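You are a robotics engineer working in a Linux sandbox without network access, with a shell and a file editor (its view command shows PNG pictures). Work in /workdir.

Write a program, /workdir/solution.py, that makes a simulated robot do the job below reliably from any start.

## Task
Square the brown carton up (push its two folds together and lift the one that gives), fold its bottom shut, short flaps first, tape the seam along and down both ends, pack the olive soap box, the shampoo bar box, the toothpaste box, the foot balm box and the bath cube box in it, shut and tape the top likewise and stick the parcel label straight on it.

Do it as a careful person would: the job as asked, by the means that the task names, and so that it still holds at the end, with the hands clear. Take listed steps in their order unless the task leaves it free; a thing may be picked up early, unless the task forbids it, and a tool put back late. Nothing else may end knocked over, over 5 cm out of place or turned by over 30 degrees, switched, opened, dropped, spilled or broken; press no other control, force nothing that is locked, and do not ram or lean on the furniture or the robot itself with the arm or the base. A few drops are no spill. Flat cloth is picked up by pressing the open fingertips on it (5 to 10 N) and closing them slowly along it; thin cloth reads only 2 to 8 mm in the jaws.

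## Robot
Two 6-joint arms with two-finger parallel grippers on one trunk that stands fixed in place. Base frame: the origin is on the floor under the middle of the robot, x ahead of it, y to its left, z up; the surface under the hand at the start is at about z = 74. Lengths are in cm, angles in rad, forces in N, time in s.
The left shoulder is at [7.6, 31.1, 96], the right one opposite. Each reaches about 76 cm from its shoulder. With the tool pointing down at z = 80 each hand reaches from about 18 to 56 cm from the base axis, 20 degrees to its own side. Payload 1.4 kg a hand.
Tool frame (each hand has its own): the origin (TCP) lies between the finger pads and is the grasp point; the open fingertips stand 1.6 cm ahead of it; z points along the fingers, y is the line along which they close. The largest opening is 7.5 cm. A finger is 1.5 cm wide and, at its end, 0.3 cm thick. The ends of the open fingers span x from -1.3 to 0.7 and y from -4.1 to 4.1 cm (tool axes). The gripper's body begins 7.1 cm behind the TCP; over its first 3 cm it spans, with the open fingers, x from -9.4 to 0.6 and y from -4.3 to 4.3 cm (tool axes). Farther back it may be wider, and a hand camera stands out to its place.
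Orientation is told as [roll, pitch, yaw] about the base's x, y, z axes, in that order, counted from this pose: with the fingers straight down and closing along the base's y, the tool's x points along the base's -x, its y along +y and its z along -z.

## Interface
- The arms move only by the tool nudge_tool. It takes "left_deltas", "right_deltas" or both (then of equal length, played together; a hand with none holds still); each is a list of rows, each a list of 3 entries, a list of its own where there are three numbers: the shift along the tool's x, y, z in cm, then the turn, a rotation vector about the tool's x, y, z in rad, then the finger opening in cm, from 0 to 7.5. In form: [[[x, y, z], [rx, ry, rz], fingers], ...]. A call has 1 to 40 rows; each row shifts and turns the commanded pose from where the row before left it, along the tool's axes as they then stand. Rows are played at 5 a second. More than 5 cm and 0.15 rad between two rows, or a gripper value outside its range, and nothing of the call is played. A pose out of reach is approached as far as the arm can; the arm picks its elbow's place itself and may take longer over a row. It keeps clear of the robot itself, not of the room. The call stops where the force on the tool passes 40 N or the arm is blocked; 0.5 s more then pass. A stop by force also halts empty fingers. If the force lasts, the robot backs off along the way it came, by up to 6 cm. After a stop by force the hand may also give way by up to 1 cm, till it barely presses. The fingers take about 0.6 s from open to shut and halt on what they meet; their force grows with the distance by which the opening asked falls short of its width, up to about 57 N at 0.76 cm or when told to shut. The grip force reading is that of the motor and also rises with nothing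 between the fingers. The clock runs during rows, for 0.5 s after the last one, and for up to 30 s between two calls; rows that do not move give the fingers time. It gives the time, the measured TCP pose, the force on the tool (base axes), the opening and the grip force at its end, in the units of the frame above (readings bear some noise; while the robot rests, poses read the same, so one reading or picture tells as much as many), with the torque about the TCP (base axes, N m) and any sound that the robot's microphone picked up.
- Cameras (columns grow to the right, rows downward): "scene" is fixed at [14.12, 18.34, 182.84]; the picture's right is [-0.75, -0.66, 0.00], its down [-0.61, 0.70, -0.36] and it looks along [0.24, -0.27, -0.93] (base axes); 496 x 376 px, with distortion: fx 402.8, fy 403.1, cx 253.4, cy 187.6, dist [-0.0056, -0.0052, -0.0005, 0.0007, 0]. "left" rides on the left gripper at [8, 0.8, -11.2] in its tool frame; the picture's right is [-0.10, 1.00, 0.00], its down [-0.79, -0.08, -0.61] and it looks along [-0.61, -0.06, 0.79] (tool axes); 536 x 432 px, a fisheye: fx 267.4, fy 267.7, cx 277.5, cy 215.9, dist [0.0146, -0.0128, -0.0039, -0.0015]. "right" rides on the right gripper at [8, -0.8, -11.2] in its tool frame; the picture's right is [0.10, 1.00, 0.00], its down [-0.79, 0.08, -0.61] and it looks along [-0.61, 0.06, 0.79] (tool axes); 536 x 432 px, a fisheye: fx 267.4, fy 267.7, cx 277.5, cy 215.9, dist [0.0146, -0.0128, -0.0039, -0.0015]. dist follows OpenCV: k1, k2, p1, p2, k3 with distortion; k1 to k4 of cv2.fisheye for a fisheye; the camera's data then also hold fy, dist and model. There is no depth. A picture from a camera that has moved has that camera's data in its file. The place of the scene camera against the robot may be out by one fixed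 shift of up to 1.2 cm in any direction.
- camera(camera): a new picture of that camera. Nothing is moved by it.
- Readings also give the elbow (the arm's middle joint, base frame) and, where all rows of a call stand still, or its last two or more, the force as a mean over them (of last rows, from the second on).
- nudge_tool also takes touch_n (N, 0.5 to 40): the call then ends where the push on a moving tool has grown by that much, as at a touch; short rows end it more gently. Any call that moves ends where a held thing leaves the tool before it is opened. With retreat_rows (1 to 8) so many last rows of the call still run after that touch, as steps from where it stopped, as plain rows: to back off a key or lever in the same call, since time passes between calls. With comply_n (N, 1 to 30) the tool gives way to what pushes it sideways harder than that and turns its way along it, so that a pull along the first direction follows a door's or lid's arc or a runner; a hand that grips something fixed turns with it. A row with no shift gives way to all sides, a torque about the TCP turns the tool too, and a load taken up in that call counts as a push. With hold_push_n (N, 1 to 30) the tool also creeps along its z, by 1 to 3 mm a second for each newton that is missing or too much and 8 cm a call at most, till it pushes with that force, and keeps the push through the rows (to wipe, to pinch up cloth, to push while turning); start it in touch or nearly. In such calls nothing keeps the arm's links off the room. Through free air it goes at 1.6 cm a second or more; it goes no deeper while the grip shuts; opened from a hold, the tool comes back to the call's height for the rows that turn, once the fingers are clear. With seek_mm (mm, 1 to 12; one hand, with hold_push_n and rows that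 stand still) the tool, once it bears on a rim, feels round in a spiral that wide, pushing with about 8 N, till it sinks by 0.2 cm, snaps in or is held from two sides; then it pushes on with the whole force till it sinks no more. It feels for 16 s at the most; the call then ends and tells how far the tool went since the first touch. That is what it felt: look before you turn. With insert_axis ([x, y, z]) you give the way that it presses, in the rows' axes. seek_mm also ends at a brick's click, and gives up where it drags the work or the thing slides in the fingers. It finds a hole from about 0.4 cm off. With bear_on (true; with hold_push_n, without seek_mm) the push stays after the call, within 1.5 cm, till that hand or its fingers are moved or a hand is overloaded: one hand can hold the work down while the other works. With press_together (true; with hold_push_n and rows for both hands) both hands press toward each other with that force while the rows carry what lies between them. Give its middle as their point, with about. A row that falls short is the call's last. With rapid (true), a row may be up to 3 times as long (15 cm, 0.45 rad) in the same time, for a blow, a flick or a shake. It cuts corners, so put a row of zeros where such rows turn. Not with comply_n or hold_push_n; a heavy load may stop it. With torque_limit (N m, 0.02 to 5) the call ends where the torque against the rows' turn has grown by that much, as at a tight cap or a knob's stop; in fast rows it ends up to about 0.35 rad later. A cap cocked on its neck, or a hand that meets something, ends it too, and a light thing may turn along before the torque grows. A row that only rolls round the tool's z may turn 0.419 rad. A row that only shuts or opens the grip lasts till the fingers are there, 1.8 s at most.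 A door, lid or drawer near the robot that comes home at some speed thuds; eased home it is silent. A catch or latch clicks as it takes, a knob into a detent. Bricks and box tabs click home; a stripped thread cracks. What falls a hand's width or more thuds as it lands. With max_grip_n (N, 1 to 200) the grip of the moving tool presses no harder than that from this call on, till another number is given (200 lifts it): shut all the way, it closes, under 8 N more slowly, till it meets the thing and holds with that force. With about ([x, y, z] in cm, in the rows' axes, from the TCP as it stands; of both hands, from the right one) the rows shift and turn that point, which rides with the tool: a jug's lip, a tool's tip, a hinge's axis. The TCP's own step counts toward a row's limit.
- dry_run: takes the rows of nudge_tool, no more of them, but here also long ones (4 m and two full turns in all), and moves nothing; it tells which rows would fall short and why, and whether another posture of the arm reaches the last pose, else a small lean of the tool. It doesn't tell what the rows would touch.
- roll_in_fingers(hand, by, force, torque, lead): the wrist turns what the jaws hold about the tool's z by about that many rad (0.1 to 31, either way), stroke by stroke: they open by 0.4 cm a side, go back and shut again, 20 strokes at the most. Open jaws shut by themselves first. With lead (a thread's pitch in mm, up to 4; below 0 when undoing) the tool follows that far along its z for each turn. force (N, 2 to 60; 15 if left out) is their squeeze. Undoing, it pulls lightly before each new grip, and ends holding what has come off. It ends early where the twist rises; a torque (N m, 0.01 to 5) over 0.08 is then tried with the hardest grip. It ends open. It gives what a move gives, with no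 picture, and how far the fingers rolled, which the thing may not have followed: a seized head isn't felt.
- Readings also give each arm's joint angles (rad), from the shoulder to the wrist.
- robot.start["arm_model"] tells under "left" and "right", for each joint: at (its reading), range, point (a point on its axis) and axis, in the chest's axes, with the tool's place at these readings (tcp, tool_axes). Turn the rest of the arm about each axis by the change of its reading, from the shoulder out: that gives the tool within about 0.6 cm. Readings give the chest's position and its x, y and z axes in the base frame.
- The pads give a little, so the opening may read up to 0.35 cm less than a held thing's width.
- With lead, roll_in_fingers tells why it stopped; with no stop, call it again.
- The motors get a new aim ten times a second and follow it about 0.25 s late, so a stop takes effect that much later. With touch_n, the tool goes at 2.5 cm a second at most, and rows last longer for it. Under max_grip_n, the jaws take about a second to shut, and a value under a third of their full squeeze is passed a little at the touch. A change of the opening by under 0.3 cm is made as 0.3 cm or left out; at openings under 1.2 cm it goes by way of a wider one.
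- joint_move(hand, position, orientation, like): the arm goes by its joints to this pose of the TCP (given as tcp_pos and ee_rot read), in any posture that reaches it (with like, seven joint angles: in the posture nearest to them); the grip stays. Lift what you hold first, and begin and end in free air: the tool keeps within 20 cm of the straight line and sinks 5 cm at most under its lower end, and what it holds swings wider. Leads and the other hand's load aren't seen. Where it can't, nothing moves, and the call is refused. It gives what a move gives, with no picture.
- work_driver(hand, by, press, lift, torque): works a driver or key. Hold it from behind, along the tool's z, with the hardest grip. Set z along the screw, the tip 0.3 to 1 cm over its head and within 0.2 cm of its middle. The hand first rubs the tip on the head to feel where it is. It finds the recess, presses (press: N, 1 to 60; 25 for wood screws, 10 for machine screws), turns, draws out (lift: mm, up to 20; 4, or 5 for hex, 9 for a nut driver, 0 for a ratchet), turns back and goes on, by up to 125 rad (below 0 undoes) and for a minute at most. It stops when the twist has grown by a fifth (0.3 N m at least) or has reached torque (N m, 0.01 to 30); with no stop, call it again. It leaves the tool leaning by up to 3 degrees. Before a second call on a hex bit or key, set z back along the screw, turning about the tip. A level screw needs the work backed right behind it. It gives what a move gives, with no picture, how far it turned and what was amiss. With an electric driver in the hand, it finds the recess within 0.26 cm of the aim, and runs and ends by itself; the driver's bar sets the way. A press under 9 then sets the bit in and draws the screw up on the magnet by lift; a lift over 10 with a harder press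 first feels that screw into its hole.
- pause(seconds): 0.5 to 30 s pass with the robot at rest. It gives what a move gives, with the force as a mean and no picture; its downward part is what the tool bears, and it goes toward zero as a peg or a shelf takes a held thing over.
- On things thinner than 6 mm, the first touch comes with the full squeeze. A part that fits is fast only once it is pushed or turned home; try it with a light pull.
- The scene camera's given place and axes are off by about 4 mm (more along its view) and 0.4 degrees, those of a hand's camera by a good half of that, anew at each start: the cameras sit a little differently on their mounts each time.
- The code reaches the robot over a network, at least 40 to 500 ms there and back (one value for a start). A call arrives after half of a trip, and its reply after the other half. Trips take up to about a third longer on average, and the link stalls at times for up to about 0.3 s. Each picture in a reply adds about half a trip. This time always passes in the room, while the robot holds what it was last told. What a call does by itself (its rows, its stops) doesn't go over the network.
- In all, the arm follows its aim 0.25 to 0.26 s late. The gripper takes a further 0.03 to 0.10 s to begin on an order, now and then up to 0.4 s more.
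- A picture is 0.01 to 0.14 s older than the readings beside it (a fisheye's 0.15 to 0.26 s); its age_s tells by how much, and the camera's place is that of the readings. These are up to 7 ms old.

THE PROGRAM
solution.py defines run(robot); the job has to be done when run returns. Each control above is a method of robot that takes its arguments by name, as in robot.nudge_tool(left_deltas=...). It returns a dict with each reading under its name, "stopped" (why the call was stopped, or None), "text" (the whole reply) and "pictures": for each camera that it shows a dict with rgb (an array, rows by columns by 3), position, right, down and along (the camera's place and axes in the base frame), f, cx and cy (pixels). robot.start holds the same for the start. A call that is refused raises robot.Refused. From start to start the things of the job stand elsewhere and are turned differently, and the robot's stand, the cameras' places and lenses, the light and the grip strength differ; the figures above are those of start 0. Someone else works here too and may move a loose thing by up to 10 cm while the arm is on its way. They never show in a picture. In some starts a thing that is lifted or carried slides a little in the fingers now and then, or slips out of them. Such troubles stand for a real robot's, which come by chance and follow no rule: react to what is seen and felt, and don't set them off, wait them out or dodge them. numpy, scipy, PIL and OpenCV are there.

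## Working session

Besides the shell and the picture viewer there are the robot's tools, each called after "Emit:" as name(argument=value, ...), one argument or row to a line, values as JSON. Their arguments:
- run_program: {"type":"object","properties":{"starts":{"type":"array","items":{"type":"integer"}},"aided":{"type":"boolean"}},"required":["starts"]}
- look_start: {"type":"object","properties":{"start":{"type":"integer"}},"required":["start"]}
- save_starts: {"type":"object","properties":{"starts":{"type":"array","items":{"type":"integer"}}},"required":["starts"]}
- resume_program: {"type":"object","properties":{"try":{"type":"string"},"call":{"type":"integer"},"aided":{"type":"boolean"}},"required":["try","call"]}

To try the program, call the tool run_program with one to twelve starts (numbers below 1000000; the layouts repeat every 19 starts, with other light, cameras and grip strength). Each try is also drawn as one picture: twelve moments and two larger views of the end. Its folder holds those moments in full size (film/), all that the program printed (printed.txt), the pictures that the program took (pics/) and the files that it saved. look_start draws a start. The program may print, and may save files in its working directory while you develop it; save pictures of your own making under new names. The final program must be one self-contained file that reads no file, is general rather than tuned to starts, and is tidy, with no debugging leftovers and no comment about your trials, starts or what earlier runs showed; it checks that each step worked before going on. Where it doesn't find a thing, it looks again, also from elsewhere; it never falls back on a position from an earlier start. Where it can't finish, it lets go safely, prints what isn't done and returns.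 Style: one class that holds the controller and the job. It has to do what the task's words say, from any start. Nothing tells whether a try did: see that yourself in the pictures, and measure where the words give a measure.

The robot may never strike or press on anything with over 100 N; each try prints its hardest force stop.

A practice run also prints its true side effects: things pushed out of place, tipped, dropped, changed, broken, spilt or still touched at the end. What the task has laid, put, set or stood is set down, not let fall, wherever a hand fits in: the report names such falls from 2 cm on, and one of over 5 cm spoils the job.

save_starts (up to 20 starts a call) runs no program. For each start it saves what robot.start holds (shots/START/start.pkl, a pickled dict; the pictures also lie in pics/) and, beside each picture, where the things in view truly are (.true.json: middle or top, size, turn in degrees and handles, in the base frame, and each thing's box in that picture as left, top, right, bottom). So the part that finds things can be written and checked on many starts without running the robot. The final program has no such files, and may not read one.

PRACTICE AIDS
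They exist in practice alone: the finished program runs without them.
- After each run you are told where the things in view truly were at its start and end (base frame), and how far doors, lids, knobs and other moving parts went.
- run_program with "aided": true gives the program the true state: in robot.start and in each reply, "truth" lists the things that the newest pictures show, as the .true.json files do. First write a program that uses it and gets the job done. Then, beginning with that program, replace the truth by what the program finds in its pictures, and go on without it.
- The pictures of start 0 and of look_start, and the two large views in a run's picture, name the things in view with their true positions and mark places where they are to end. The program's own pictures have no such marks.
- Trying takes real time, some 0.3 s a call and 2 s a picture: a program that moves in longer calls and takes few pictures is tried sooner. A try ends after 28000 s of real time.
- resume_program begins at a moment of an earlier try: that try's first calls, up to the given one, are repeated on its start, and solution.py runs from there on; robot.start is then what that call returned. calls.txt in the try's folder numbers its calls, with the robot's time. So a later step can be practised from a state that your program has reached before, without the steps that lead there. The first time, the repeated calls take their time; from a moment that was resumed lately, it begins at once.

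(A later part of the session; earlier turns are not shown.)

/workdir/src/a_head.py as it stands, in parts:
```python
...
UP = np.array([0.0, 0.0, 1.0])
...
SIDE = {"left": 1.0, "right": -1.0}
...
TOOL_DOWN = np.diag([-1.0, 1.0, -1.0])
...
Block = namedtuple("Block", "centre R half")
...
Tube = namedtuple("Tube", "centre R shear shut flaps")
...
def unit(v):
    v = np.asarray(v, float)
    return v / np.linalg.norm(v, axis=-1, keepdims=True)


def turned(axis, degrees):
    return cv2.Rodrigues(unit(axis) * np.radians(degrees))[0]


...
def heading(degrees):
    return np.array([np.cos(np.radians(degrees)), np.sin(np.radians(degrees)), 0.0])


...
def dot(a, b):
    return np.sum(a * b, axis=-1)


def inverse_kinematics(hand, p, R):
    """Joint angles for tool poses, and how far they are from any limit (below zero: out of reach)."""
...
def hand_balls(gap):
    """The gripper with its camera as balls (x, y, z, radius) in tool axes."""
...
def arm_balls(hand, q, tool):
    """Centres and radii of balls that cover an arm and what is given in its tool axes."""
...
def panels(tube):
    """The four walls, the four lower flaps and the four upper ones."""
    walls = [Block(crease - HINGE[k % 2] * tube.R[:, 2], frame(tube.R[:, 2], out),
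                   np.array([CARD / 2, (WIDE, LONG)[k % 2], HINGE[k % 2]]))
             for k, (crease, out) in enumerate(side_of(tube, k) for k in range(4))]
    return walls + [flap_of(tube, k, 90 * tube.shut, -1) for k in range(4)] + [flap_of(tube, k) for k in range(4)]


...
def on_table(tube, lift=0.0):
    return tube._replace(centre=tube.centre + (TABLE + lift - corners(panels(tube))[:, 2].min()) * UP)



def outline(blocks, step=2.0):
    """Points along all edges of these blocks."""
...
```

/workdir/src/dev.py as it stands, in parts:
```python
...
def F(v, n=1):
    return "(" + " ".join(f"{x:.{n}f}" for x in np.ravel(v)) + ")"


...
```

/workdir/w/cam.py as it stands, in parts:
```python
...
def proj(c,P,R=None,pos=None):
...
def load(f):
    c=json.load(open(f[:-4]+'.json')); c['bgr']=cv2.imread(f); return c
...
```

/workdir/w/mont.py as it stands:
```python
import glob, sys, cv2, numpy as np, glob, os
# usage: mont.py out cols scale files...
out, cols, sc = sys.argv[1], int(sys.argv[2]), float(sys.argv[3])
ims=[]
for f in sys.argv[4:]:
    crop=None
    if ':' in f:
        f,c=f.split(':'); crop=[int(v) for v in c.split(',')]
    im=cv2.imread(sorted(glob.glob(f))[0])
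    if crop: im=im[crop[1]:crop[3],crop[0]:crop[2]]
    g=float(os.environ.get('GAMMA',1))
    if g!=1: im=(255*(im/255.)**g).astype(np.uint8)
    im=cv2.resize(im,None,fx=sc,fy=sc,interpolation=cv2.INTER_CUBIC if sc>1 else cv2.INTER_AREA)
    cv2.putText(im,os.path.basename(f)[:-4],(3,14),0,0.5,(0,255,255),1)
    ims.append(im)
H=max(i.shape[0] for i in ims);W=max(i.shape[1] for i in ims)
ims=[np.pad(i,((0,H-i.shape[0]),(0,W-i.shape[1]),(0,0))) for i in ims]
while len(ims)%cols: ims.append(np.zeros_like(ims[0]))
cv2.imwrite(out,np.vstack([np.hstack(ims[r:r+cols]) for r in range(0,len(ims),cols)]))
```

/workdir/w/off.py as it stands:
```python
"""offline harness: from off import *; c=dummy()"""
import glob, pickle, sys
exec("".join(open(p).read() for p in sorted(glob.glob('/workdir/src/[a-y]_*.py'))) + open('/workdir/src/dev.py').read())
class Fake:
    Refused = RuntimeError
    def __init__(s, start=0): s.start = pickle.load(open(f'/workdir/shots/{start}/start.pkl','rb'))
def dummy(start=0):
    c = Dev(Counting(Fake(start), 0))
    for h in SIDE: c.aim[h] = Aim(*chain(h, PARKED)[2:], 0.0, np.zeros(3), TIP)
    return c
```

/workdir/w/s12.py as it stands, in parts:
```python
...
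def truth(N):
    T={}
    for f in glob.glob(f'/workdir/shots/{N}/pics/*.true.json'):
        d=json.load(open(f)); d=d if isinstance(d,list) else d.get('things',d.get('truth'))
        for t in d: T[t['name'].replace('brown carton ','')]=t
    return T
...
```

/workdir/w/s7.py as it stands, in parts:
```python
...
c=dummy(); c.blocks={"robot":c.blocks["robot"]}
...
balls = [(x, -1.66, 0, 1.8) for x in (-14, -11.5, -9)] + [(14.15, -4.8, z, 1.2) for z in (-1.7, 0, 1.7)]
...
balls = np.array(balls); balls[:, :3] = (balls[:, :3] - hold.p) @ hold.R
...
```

View /workdir/w/m.png

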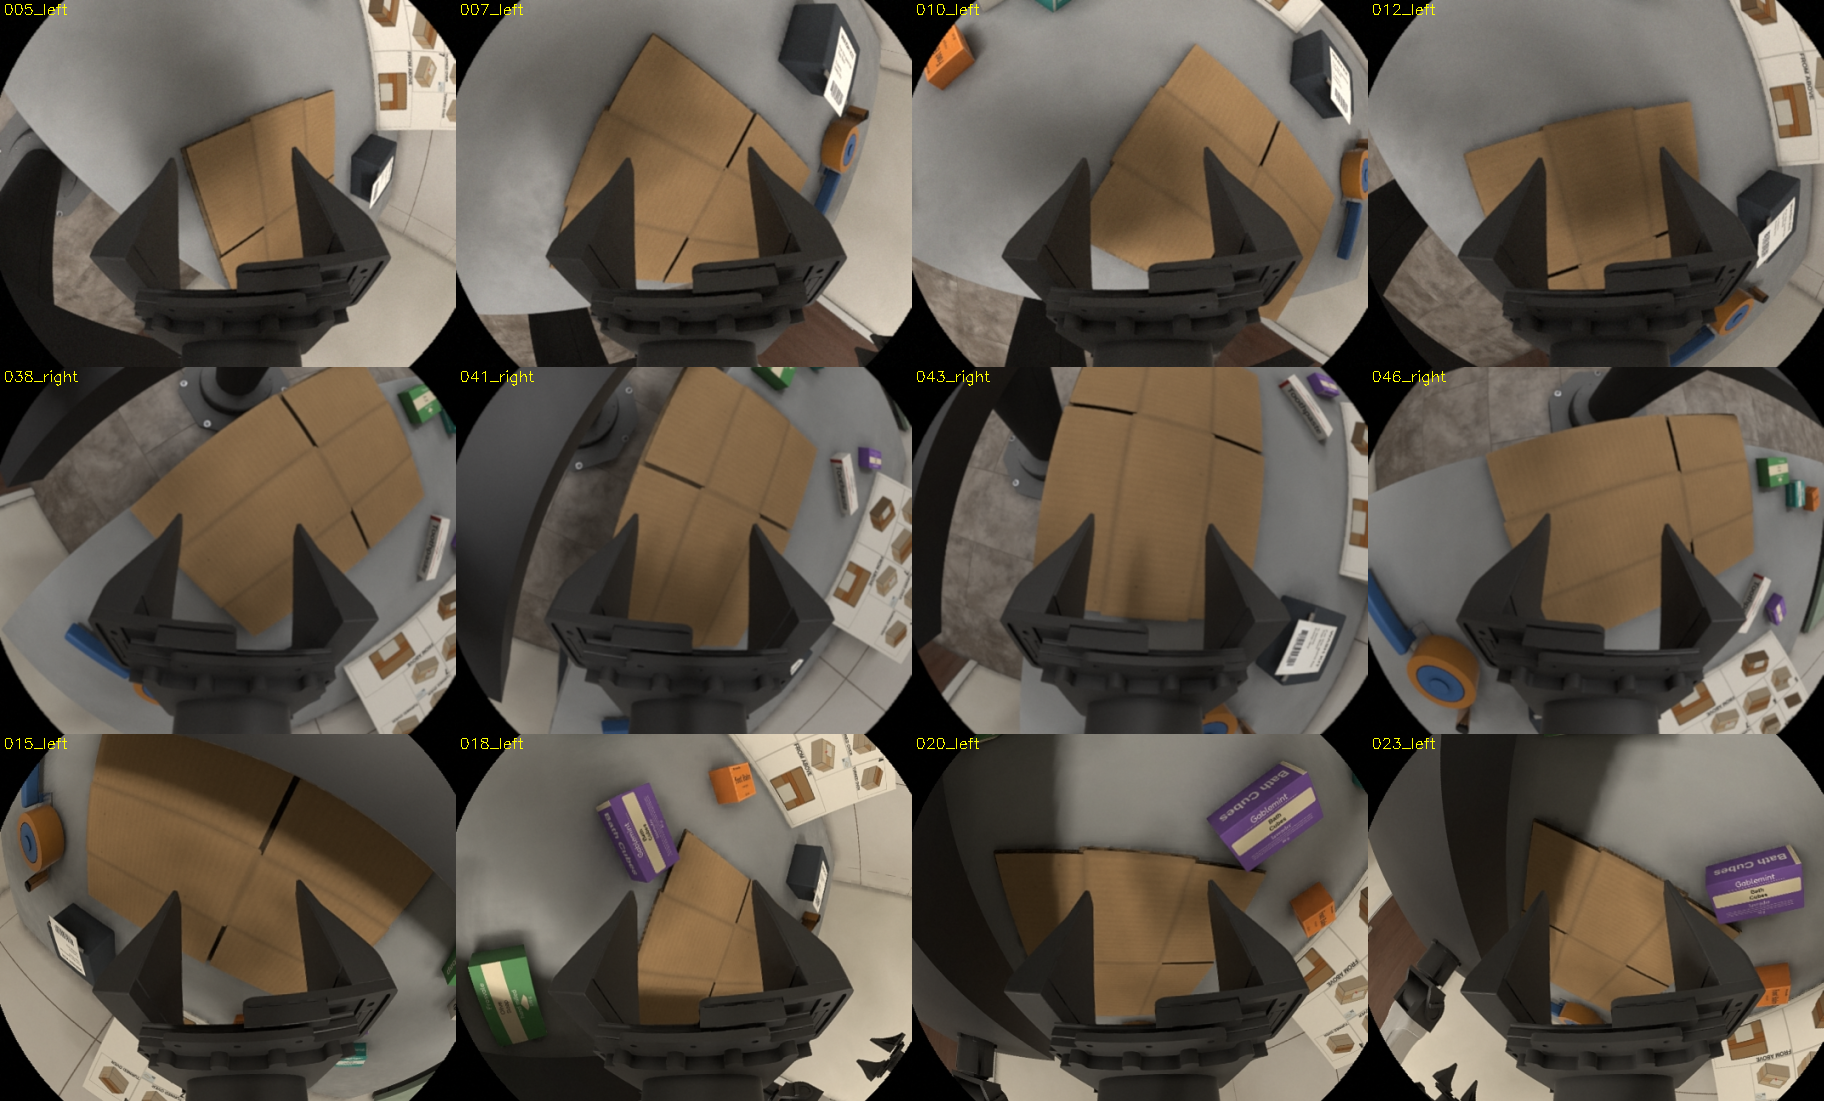

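```bash
cd /workdir/w && cat > v1.py <<'EOF'
from off import *
from s12 import truth
from cam import *
import matplotlib
EOF
python3 v1.py 2>&1 | tail -1; cat > v1.py <<'EOF'
from off import *
from s12 import truth
from cam import *
def tint(rgb):
    l=np.log(cv2.GaussianBlur(rgb.astype(np.float32),(0,0),0.7)+6)
    t=np.dstack([l[...,0]-l[...,1],l[...,2]-l[...,1]]); L=l.mean(-1)
    ok=(L>3.9)&(np.abs(t).max(-1)<0.35)
    h,ex,ey=np.histogram2d(t[ok][:,0],t[ok][:,1],bins=70,range=[[-.35,.35]]*2)
    i,j=np.unravel_index(ndimage.gaussian_filter(h,1.5).argmax(),h.shape)
    return t,L,np.array([ex[i]+.005,ey[j]+.005])
rows={}
for N in range(19):
    T=truth(N); c=load(f'/workdir/shots/{N}/pics/000_scene.png'); t,L,w=tint(c['bgr'][...,::-1])
    def at(P):
        uv=np.round(proj(c,P)).astype(int); uv=uv[(uv>=0).all(1)&(uv<[496,376]).all(1)]
        return np.column_stack([t[uv[:,1],uv[:,0]],L[uv[:,1],uv[:,0]]])
    g=np.array([[a,b,0] for a in np.linspace(-1,1,9) for b in np.linspace(-1,1,9)])
    tab=at(np.array([50,15,74])+g*[14,25,0]); tab=np.median(tab[np.abs(tab[:,:2]-w).max(1)<0.1],0)
    s=f"{N:2d} w{F(w,2)} tab{F(tab,2)}"
    for k,x in T.items():
        if 'centre' not in x or 'wall' in k or 'flap' in k or 'feeder' in k: continue
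        R=turned(UP,x['yaw']); cen=np.array(x['centre']); h=np.array(x['size'])/2
        if 'gun' in k:
            a=at(cen+R@[3.7,1.05,2.6]+np.array([4.1*heading(d) for d in range(0,360,10)]))
            b=at(cen+(np.array([-9,-1.66,1.7])+g*[5,.4,0])@R.T)
            for nm,v in(('roll',a),('handle',b)):
                if len(v): rows.setdefault(nm,[]).append(np.median(v,0)-tab)
            continue
        v=at(cen+(g*h*0.75+[0,0,h[2]])@R.T)
        if len(v)==0: continue
        if 'box' in k and 'tooth' not in k:
            sat=np.linalg.norm(v[:,:2]-tab[:2],axis=1); v=v[sat>=np.percentile(sat,55)]
        rows.setdefault(k,[]).append(np.median(v,0)-tab)
    print(s, c['bgr'].max())
for k,v in rows.items():
    v=np.array(v); print(k,len(v),'med',F(np.median(v,0),2),'p20',F(np.percentile(v,20,0),2),'p80',F(np.percentile(v,80,0),2))
EOF
python3 v1.py; cd ..; python3 w/mont.py w/m.png 2 1.9 runs/072_start0/pics/002_scene.png runs/072_start4/pics/002_scene.png runs/072_start5/pics/002_scene.png runs/072_start18/pics/002_scene.png
```

```text
ModuleNotFoundError: No module named 'matplotlib'
 0 w(0.02 -0.03) tab(0.01 -0.03 4.76) 239
 1 w(0.02 -0.06) tab(0.01 -0.05 4.88) 247
 2 w(0.03 -0.06) tab(0.02 -0.06 4.74) 252
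 3 w(0.10 -0.09) tab(0.09 -0.10 4.93) 255
 4 w(0.10 -0.12) tab(0.09 -0.13 4.72) 255
 5 w(0.01 -0.03) tab(0.01 -0.03 4.87) 241
 6 w(0.06 -0.06) tab(0.05 -0.06 4.92) 255
 7 w(0.06 -0.08) tab(0.06 -0.09 4.65) 234
 8 w(0.09 -0.13) tab(0.08 -0.13 4.87) 255
 9 w(0.02 -0.02) tab(0.02 -0.03 4.82) 255
10 w(0.04 -0.09) tab(0.03 -0.10 4.58) 244
11 w(0.11 -0.15) tab(0.11 -0.16 4.55) 255
12 w(0.04 -0.12) tab(0.03 -0.13 4.60) 251
13 w(0.07 -0.07) tab(0.06 -0.08 4.74) 255
14 w(-0.01 -0.06) tab(-0.02 -0.05 4.71) 245
15 w(0.04 -0.06) tab(0.03 -0.05 4.88) 248
16 w(0.08 -0.10) tab(0.07 -0.11 4.81) 255
17 w(0.02 -0.07) tab(0.01 -0.07 4.70) 253
18 w(0.02 -0.03) tab(0.02 -0.05 4.93) 255
brown carton 17 med (0.21 -0.32 -0.11) p20 (0.20 -0.33 -0.21) p80 (0.22 -0.32 -0.07)
olive soap box 19 med (-0.38 -0.41 -0.23) p20 (-0.42 -0.42 -0.31) p80 (-0.34 -0.36 -0.18)
shampoo bar box 19 med (-0.44 -0.04 -0.05) p20 (-0.52 -0.05 -0.12) p80 (-0.40 -0.04 0.05)
toothpaste box 19 med (0.03 -0.03 0.40) p20 (0.02 -0.03 -0.03) p80 (0.04 -0.02 0.47)
foot balm box 19 med (0.52 -0.70 -0.14) p20 (0.49 -0.70 -0.34) p80 (0.53 -0.67 -0.08)
bath cube box 19 med (0.26 0.47 -0.06) p20 (0.25 0.44 -0.14) p80 (0.28 0.50 -0.00)
parcel label 19 med (0.02 -0.02 0.46) p20 (0.01 -0.03 0.32) p80 (0.02 -0.02 0.53)
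roll 4 med (0.36 -0.52 -0.59) p20 (0.34 -0.55 -0.61) p80 (0.37 -0.45 -0.48)
handle 4 med (-0.28 0.31 -0.56) p20 (-0.33 0.27 -0.58) p80 (-0.23 0.35 -0.46)
```

View /workdir/w/m.png

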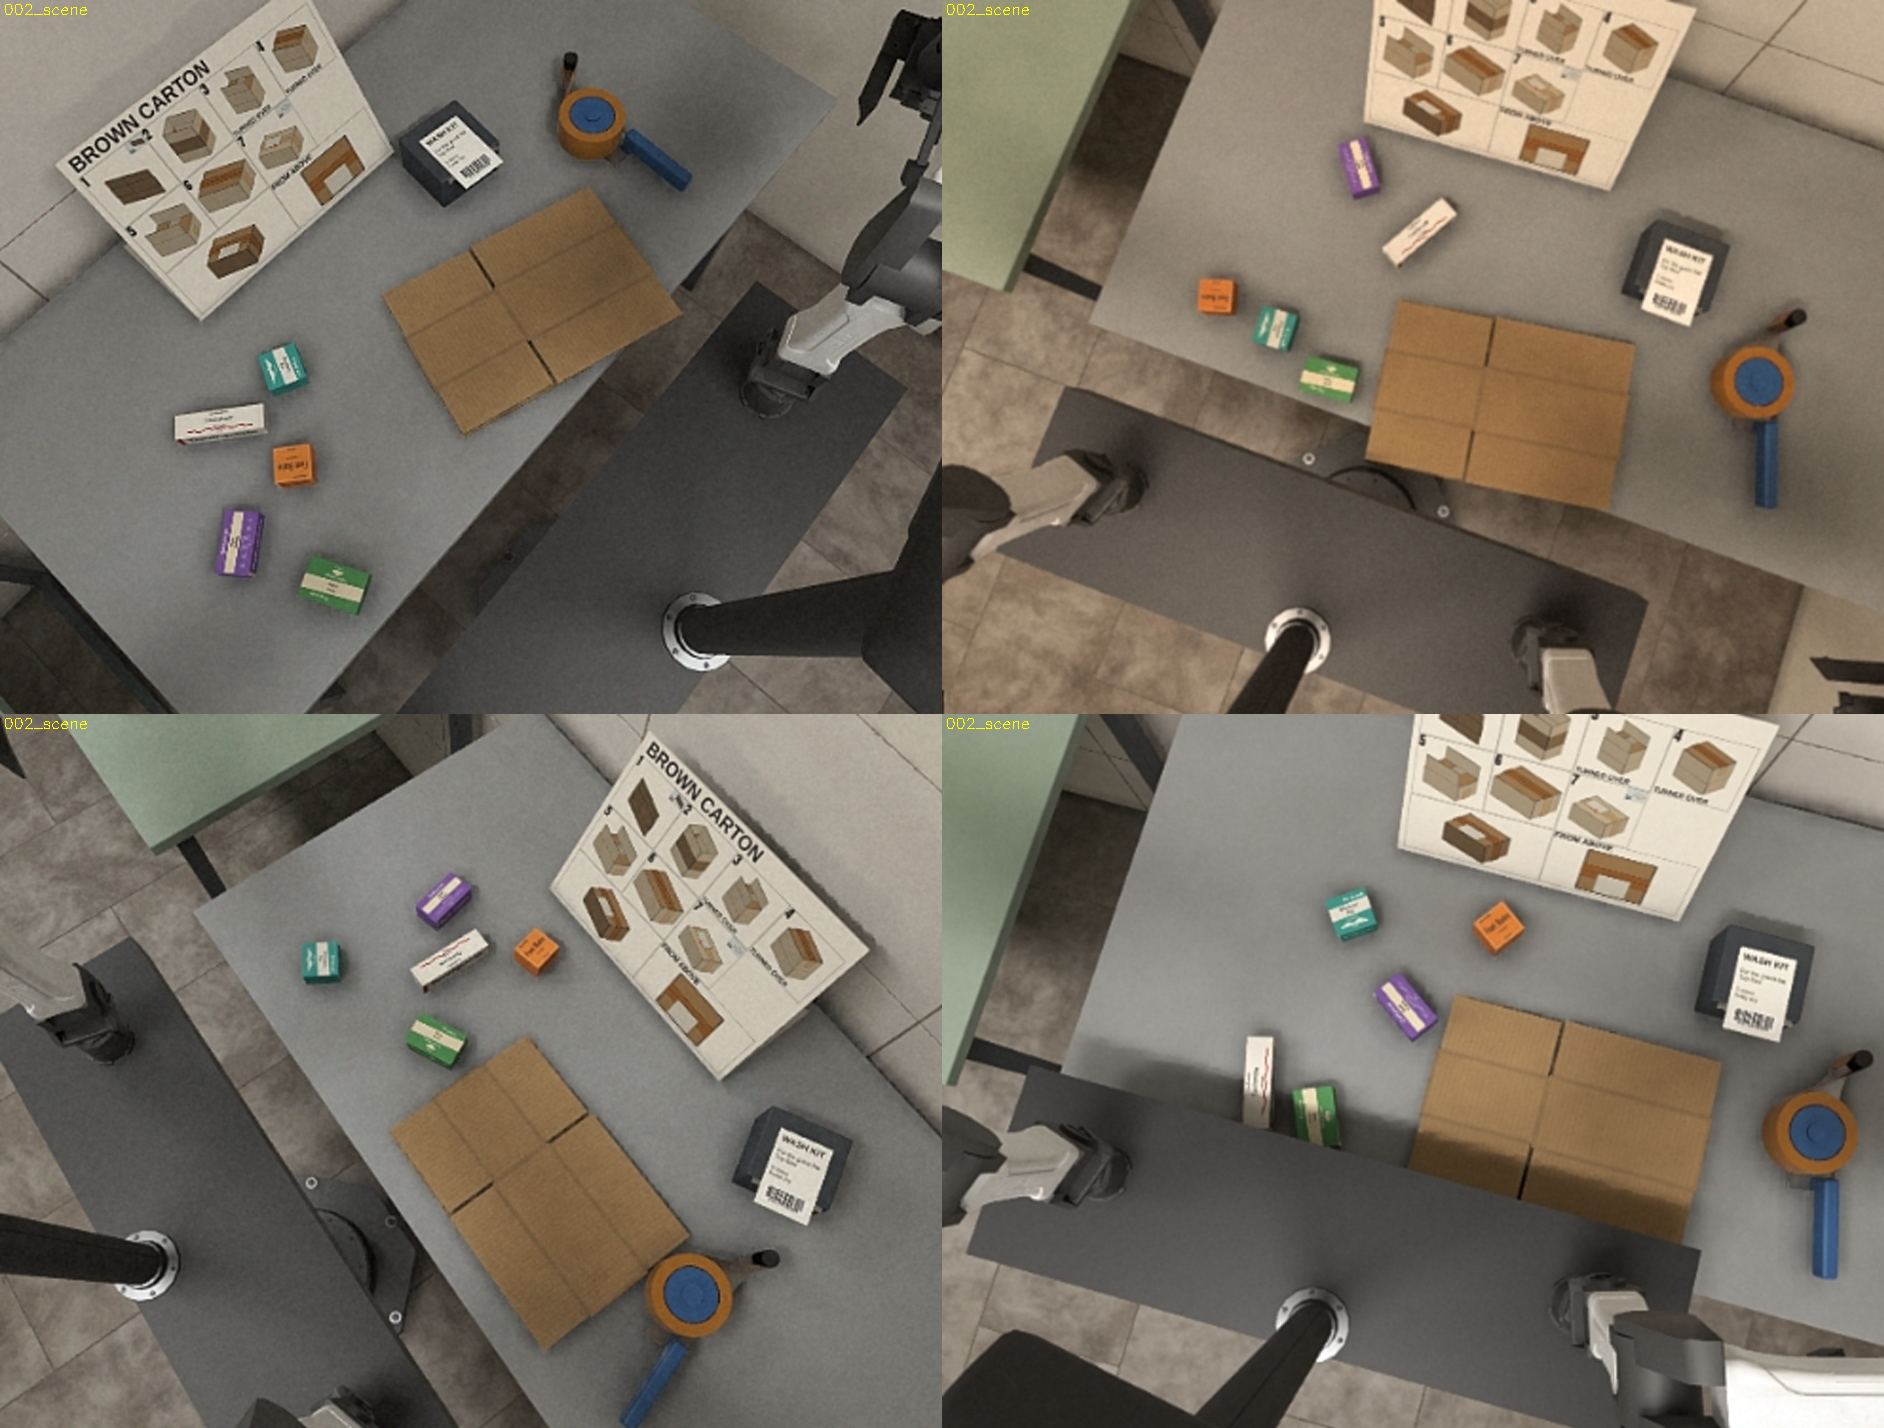

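```bash
cd /workdir && cat > src/b_sight.py <<'EOF'

# ---- pictures ----
# A picture: its tint (log of red and of blue over green) and its light (log), both against the table's grey;
# the camera's place, axes (columns: right, down, along) and lens; the balls that cover the robot's arms.
View = namedtuple("View", "tint light position R lens balls")
TINTS = {"card": (0.21, -0.32), "tape": (0.42, -0.60), "handle": (-0.30, 0.32), "olive soap box": (-0.38, -0.41),
         "shampoo bar box": (-0.44, -0.04), "foot balm box": (0.52, -0.70), "bath cube box": (0.26, 0.47)}


def developed(picture, balls):
    logs = np.log(cv2.GaussianBlur(np.asarray(picture["rgb"], np.float32), (0, 0), 0.6) + 6)
    tint, light = logs[..., [0, 2]] - logs[..., [1]], logs.mean(-1)
    pale = (light > 3.9) & (np.abs(tint - [0.05, -0.07]).max(-1) < 0.16)
    counts, reds, blues = np.histogram2d(*tint[pale].T, bins=60, range=[[-0.3, 0.3]] * 2)
    red, blue = np.unravel_index(ndimage.gaussian_filter(counts, 1.5).argmax(), counts.shape)
    tint -= np.array([reds[red], blues[blue]], np.float32) + 0.005
    grey = pale & (np.abs(tint).max(-1) < 0.04)
    u, _, v = np.linalg.svd(np.column_stack([picture[axis] for axis in ("right", "down", "along")]))
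    lens = (np.array([picture["f"], picture.get("fy", picture["f"])]), np.array([picture["cx"], picture["cy"]]),
            np.array(picture.get("dist", np.zeros(5)), float), picture.get("model") == "fisheye")
    return View(tint, light - (np.median(light[grey]) if grey.any() else 4.8), np.array(picture["position"], float),
                u @ v, lens, balls)


def through_lens(lens, local):
    """The pixels of points that are given in the camera's axes."""
    focal, centre, k, fisheye = lens
    if fisheye:
        r = np.hypot(local[..., 0], local[..., 1]) + 1e-9
        angle = np.minimum(np.arctan2(r, local[..., 2]), 1.35)
        return local[..., :2] * (angle * np.polyval([*k[3::-1], 1], angle ** 2) / r)[..., None] * focal + centre
    x, y = (np.clip(local[..., axis] / np.maximum(local[..., 2], 1e-3), -1.5, 1.5) for axis in (0, 1))
    rr = x * x + y * y
    stretch = 1 + rr * (k[0] + rr * (k[1] + rr * k[4])) + 2 * k[2] * y + 2 * k[3] * x
    return np.stack([x * stretch + k[3] * rr, y * stretch + k[2] * rr], -1) * focal + centre


def project(view, points):
    return through_lens(view.lens, (points - view.position) @ view.R)


def sight_lines(view, pixels):
    focal, centre, _, fisheye = view.lens
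    flat = (pixels - centre) / focal
    for _ in range(4):
        r = np.linalg.norm(flat, axis=-1, keepdims=True) + 1e-9
        local = np.concatenate([flat * np.sin(r) / r, np.cos(r)] if fisheye else [flat, 1 + 0 * r], -1)
        flat = flat + (pixels - through_lens(view.lens, local)) / focal
    return unit(local) @ view.R.T


def at_height(view, pixels, z):
    lines = sight_lines(view, np.asarray(pixels, float))
    return view.position + lines * (z - view.position[2]) / np.minimum(lines[..., 2:], -0.05)


def sampled(image, pixels, outside=0.0):
    return ndimage.map_coordinates(image, np.moveaxis(pixels[..., ::-1], -1, 0), order=1, cval=outside)


def likeness(view, colour):
    """How much each pixel has of a colour, from 0 to 1."""
    if colour == "white":
        return np.clip((view.light - 0.05) / 0.35, 0, 1) * (np.abs(view.tint).max(-1) < 0.16)
    if colour == "dark":
        return np.clip((-0.3 - view.light) / 0.5, 0, 1)
    tint = np.array(TINTS[colour], np.float32)
    share = view.tint @ tint / (tint @ tint)
    astray = np.abs(view.tint @ [-tint[1], tint[0]]) / (tint @ tint) / np.maximum(share, 0.5)
    return np.clip(1.25 * share - 0.15, 0, 1) * np.clip(2.2 - 4 * astray, 0, 1)


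def first_hits(blocks, eye, lines):
    """For each sight line: how far it goes, the block that it meets (-1: none), and the normal of that face."""
    centres, axes, halves = (np.array(part) for part in zip(*blocks))
    origins = np.einsum("mi,mij->mj", eye - centres, axes)
    ways = np.einsum("ni,mij->nmj", lines, axes) + 1e-12
    spans = np.abs(halves / ways)
    entries = -origins / ways - spans
    far = entries.max(-1)
    far[(far > (entries + 2 * spans).min(-1)) | (far < 0)] = 1e4
    rows, met = np.arange(len(lines)), far.argmin(1)
    return far[rows, met], np.where(far[rows, met] < 1e4, met, -1), axes[met, :, entries[rows, met].argmax(-1)]


def in_sight(view, points, screens=()):
    """Which points lie in the picture and are hidden neither by the arms nor by these blocks."""
    pixels, off = project(view, points), points - view.position
    far, size = np.linalg.norm(off, axis=1), np.array(view.light.shape[::-1])
    seen = (pixels > 3).all(1) & (pixels < size - 4).all(1) & (off @ view.R[:, 2] > 0.45 * far)
    centres, radii = view.balls[:, :3] - view.position, view.balls[:, 3]
    ahead = unit(off) @ centres.T
    seen &= ~((ahead > 0) & (ahead < far[:, None]) & (dot(centres, centres) - ahead ** 2 < radii ** 2)).any(1)
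    return seen & (first_hits(screens, view.position, unit(off))[0] > far - 0.3) if len(screens) else seen


def visible_edges(view, blocks, screens):
    """Points on the edges that show: their blocks, their places in them, the way across each edge in the picture,
    and whether that way leads out of the outline."""
    owners, places, ways = [], [], []
    for owner, block in enumerate(blocks):
        step = 5 * np.linalg.norm(block.centre - view.position) / view.lens[0][0]
        for axis in np.flatnonzero(block.half > 0.3 * step):
            count = int(min(2 * block.half[axis] / step + 2, 24))
            grid = np.meshgrid(*(np.linspace(-1, 1, 2 * count + 1)[1::2] if k == axis else (-1, 1) for k in range(3)))
            places.append(np.stack(grid, -1).reshape(-1, 3) * block.half)
            owners += [owner] * 4 * count
            ways += [block.R[:, axis]] * 4 * count
    owners, places = np.array(owners), np.vstack(places)
    points = placed(blocks, owners, places)
    pixels, far = project(view, points), np.linalg.norm(points - view.position, axis=1)
    along = project(view, points + 0.1 * np.array(ways)) - pixels
    across = unit(along[:, ::-1] * [1, -1] + 1e-9)
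    (far_a, a, face_a), (far_b, b, face_b) = (
        first_hits(blocks, view.position, sight_lines(view, pixels + side * 0.3 * across)) for side in (1, -1))
    rim = (a < 0) != (b < 0)
    fold = (a >= 0) & (b >= 0) & ((np.abs(dot(face_a, face_b)) < 0.9) | (np.abs(far_a - far_b) > 1.5))
    keep = (rim | fold) & (np.minimum(far_a, far_b) > far - 0.6) & in_sight(view, points, screens)
    return owners[keep], places[keep], (across * np.where(a < 0, 1, -1)[:, None])[keep], rim[keep]


def placed(blocks, owners, places):
    centres, axes = np.array([block.centre for block in blocks]), np.array([block.R for block in blocks])
    return centres[owners] + np.einsum("nij,nj->ni", axes[owners], places)


Fit = namedtuple("Fit", "values covariance support count")


def fit_edges(model, mean, spread, shades, screens=(), folds=0.5, rounds=5, start=None):
    """The values at which a model's edges lie on those of a picture. `model` gives the view and the blocks for any
    values; these are known beforehand by their mean and spread; `shades` has each block's likeness picture."""
    mean, spread = np.asarray(mean, float), np.asarray(spread, float)
    prior = np.diag(spread ** 2) if spread.ndim == 1 else spread
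    values, covariance, support, count = np.array(mean if start is None else start), prior, 0.0, 0
    steps, known = 0.02 * np.sqrt(np.diag(prior)), np.linalg.inv(prior)
    for level in np.geomspace(1.0, 0.06, rounds):
        view, blocks = model(values)
        owners, places, across, rim = visible_edges(view, blocks, screens)
        if len(owners) < 8:
            return Fit(mean, prior, 0.0, 0)
        pixels = project(view, placed(blocks, owners, places))
        shifts = [model(values + step) for step in np.diag(steps)]
        levers = np.column_stack([dot(project(v, placed(b, owners, places)) - pixels, across) for v, b in shifts]) / steps
        widths = np.clip(level * np.sqrt(dot(levers @ prior, levers)), 1.0, 25.0)
        offsets = np.arange(-int(2.5 * widths.max()) - 3, int(2.5 * widths.max()) + 3.1, 0.5)
        line = pixels[:, None] + offsets[:, None] * across[:, None]
        strength = np.abs(ndimage.gaussian_filter1d(sampled(view.light, line), 1.5, order=1))
        strength = folds * strength / (strength + 0.04) * (strength / ndimage.maximum_filter1d(strength + 1e-6, 7)) ** 2
        for shade in {id(shade): shade for shade in shades}.values():
            mine = rim & np.array([other is shade for other in shades])[owners]
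            fall = np.maximum(-ndimage.gaussian_filter1d(sampled(shade, line[mine]), 2.0, order=1), 0)
            strength[mine] = np.minimum(fall / 0.11, 1.3) ** 2 + 0.4 * strength[mine]
        change = np.zeros(len(mean))
        for narrowing in np.geomspace(1.0, 0.4, 8):
            width = np.maximum(widths * narrowing, 0.9)[:, None]
            mass = strength ** 2 * np.exp(-0.5 * ((offsets - (levers @ change)[:, None]) / width) ** 2)
            total = mass.sum(1) + 1e-9
            weights = total / (total + 0.8) / (4 * (width[:, 0] ** 2 + 0.5))
            covariance = np.linalg.inv(levers.T * weights @ levers + known)
            change = covariance @ (levers.T @ (weights * (mass @ offsets) / total) + known @ (mean - values))
        values = values + change
        near = np.abs(offsets - (levers @ change)[:, None]) < 1.1
        support, count = np.minimum((strength * near).max(1), 0.7)[rim].sum() / 0.7 / max(rim.sum(), 1), int(rim.sum())
    return Fit(values, covariance, support, count)
EOF
cat > w/vis.py <<'EOF'
from off import *
import json, os, time
def pic(f):
    c=json.load(open(f[:-4]+'.json')); c['rgb']=cv2.imread(f)[...,::-1]; return c
def balls_of(reading, cam=None):
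    out=[]
    for h in SIDE:
        q=np.delete(reading[h+'_joint angles'],2)
        R=Rotation.from_euler("xyz",reading[h+"_ee_rot"]).as_matrix()@TOOL_DOWN
        q=inverse_kinematics(h,np.array(reading[h+'_tcp_pos']),R)[0]
        tool=hand_balls(reading[h+'_finger_gap'])
        if h==cam: tool=tool[tool[:,0]<1]
        cen,rad=arm_balls(h,q,tool); out.append(np.column_stack([cen,rad+(0.25 if h==cam else 1.5)]))
    return np.vstack(out)
PLATE=[Block(np.array([5.0,0,88.0]),np.eye(3),np.array([10.5,40.5,1.0]))]
def draw(im,view,blocks,col=(0,255,255),screens=(),k=1):
    o,p,a,rim=visible_edges(view,blocks,screens)
    for (x,y),r in zip(project(view,placed(blocks,o,p)),rim):
        cv2.circle(im,(int(((x+.5)*k-.5)*16),int(((y+.5)*k-.5)*16)),14,col if r else (255,128,0),-1,cv2.LINE_AA,4)
def canvas(p,k=1): return cv2.resize(np.ascontiguousarray(p['rgb'][...,::-1]),None,fx=k,fy=k,interpolation=cv2.INTER_CUBIC)
def sheet(ims,cols,out='/workdir/w/m.png'):
    H=max(i.shape[0] for i in ims);W=max(i.shape[1] for i in ims)
    ims=[np.pad(i,((0,H-i.shape[0]),(0,W-i.shape[1]),(0,0))) for i in ims]
    while len(ims)%cols: ims.append(ims[0]*0)
    cv2.imwrite(out,np.vstack([np.hstack(ims[r:r+cols]) for r in range(0,len(ims),cols)]))
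def flat_tube(f):
    u=heading(f['yaw']); return on_table(Tube(np.array(f["centre"])+8*u,np.column_stack([u,UP,np.cross(u,UP)]),2.0,False,(0,0,0,0)))
EOF
cat > w/v2.py <<'EOF'
from vis import *
from s12 import truth
res={}
for N in (0,4,5,18):
    T=truth(N); log=pickle.load(open(f'/workdir/runs/072_start{N}/log.pkl','rb'))
    files=[f for f in sorted(glob.glob(f'/workdir/runs/072_start{N}/pics/*.png')) if 'scene' not in f and '000_' not in f]
    blocks=panels(flat_tube(T['brown carton'])); cols=['card']*12
    for k,t in T.items():
        if 'box' in k or 'parcel' in k:
            blocks.append(Block(np.array(t['centre']),turned(UP,t['yaw']),np.array(t['size'])/2+0.01)); cols.append(k if k in TINTS else 'white')
    ims=[]
    for f,(hand,r,sent) in zip(files,log):
        p=pic(f); v=developed(p,balls_of(r,hand)); L={c:likeness(v,c) for c in set(cols)}
        R=Rotation.from_euler("xyz",r[hand+"_ee_rot"]).as_matrix()@TOOL_DOWN; tcp=np.array(r[hand+'_tcp_pos'])
        def model(x):
            Q=R@cv2.Rodrigues(np.radians(x[3:]))[0]@R.T
            mv=lambda a:tcp+R@x[:3]+(a-tcp)@Q.T
            return v._replace(position=mv(v.position),R=Q@v.R,balls=np.column_stack([mv(v.balls[:,:3]),v.balls[:,3]])),blocks
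        t0=time.time(); fit=fit_edges(model,np.zeros(6),[.7,.7,.7,3.5,3.5,3.5],[L[c] for c in cols],PLATE,folds=0.3,rounds=6)
        q=inverse_kinematics(hand,tcp,R)[0]; x=fit.values
        q2=inverse_kinematics(hand,tcp+R@x[:3],R@cv2.Rodrigues(np.radians(x[3:]))[0])[0]
        print(N,hand[0],'q',F(q),'base',F(R@x[:3]),'rot(tool)',F(x[3:]),'dq',F(np.degrees(q2-q)),'sd',F(np.sqrt(np.diag(fit.covariance)).max(),2),'%.2f %d %.1fs'%(fit.support,fit.count,time.time()-t0))
        res.setdefault((N,hand),[]).append((q,q2,x,fit,tcp,R))
        im=canvas(p); draw(im,model(x)[0],blocks,screens=PLATE); ims.append(cv2.resize(im,None,fx=.85,fy=.85,interpolation=cv2.INTER_AREA))
    if N==0: sheet(ims[::2],4)
pickle.dump({k:[(a,b,c,tuple(d),e,f) for a,b,c,d,e,f in v] for k,v in res.items()},open('err.pkl','wb'))
EOF
cd w && python3 v2.py | head -50
```

```text
Traceback (most recent call last):
  File "/workdir/w/v2.py", line 13, in <module>
    p=pic(f); v=developed(p,balls_of(r,hand)); L={c:likeness(v,c) for c in set(cols)}
                            ~~~~~~~~^^^^^^^^
  File "/workdir/w/vis.py", line 8, in balls_of
    q=np.delete(reading[h+'_joint angles'],2)
                ~~~~~~~^^^^^^^^^^^^^^^^^^^
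KeyError: 'left_joint angles'
```

View /workdir/w/m.png

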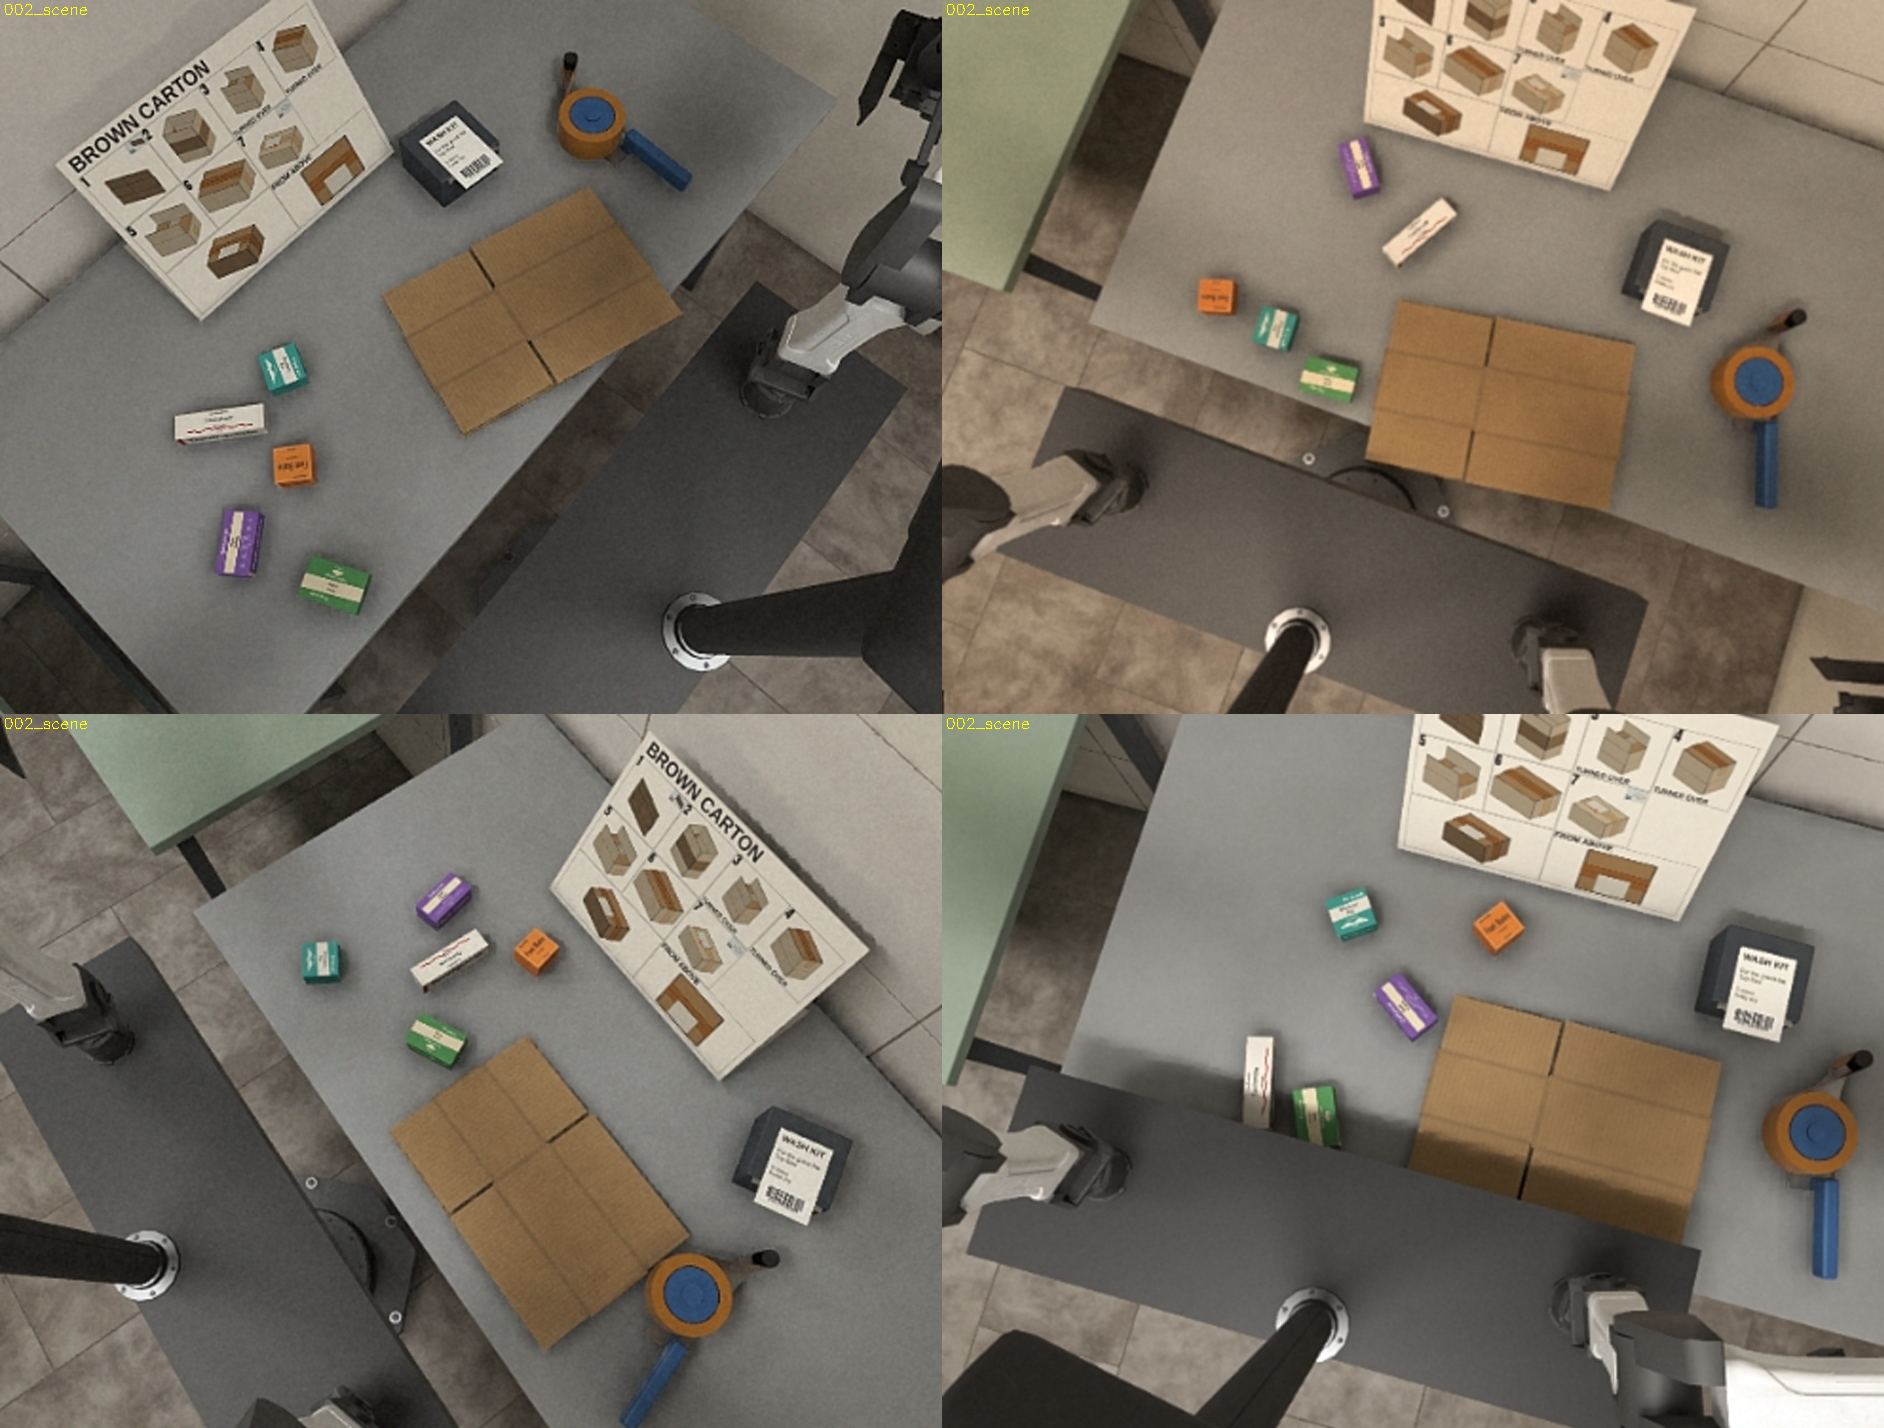

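```bash
cd /workdir/w && python3 -c "
import pickle
log=pickle.load(open('/workdir/runs/072_start0/log.pkl','rb'))
print({k:(v if k!='truth' else '...') for k,v in log[0][1].items()})"
```

```text
{'stopped': None, 'text': 'taken', 'taken': '', 'truth': '...'}
```

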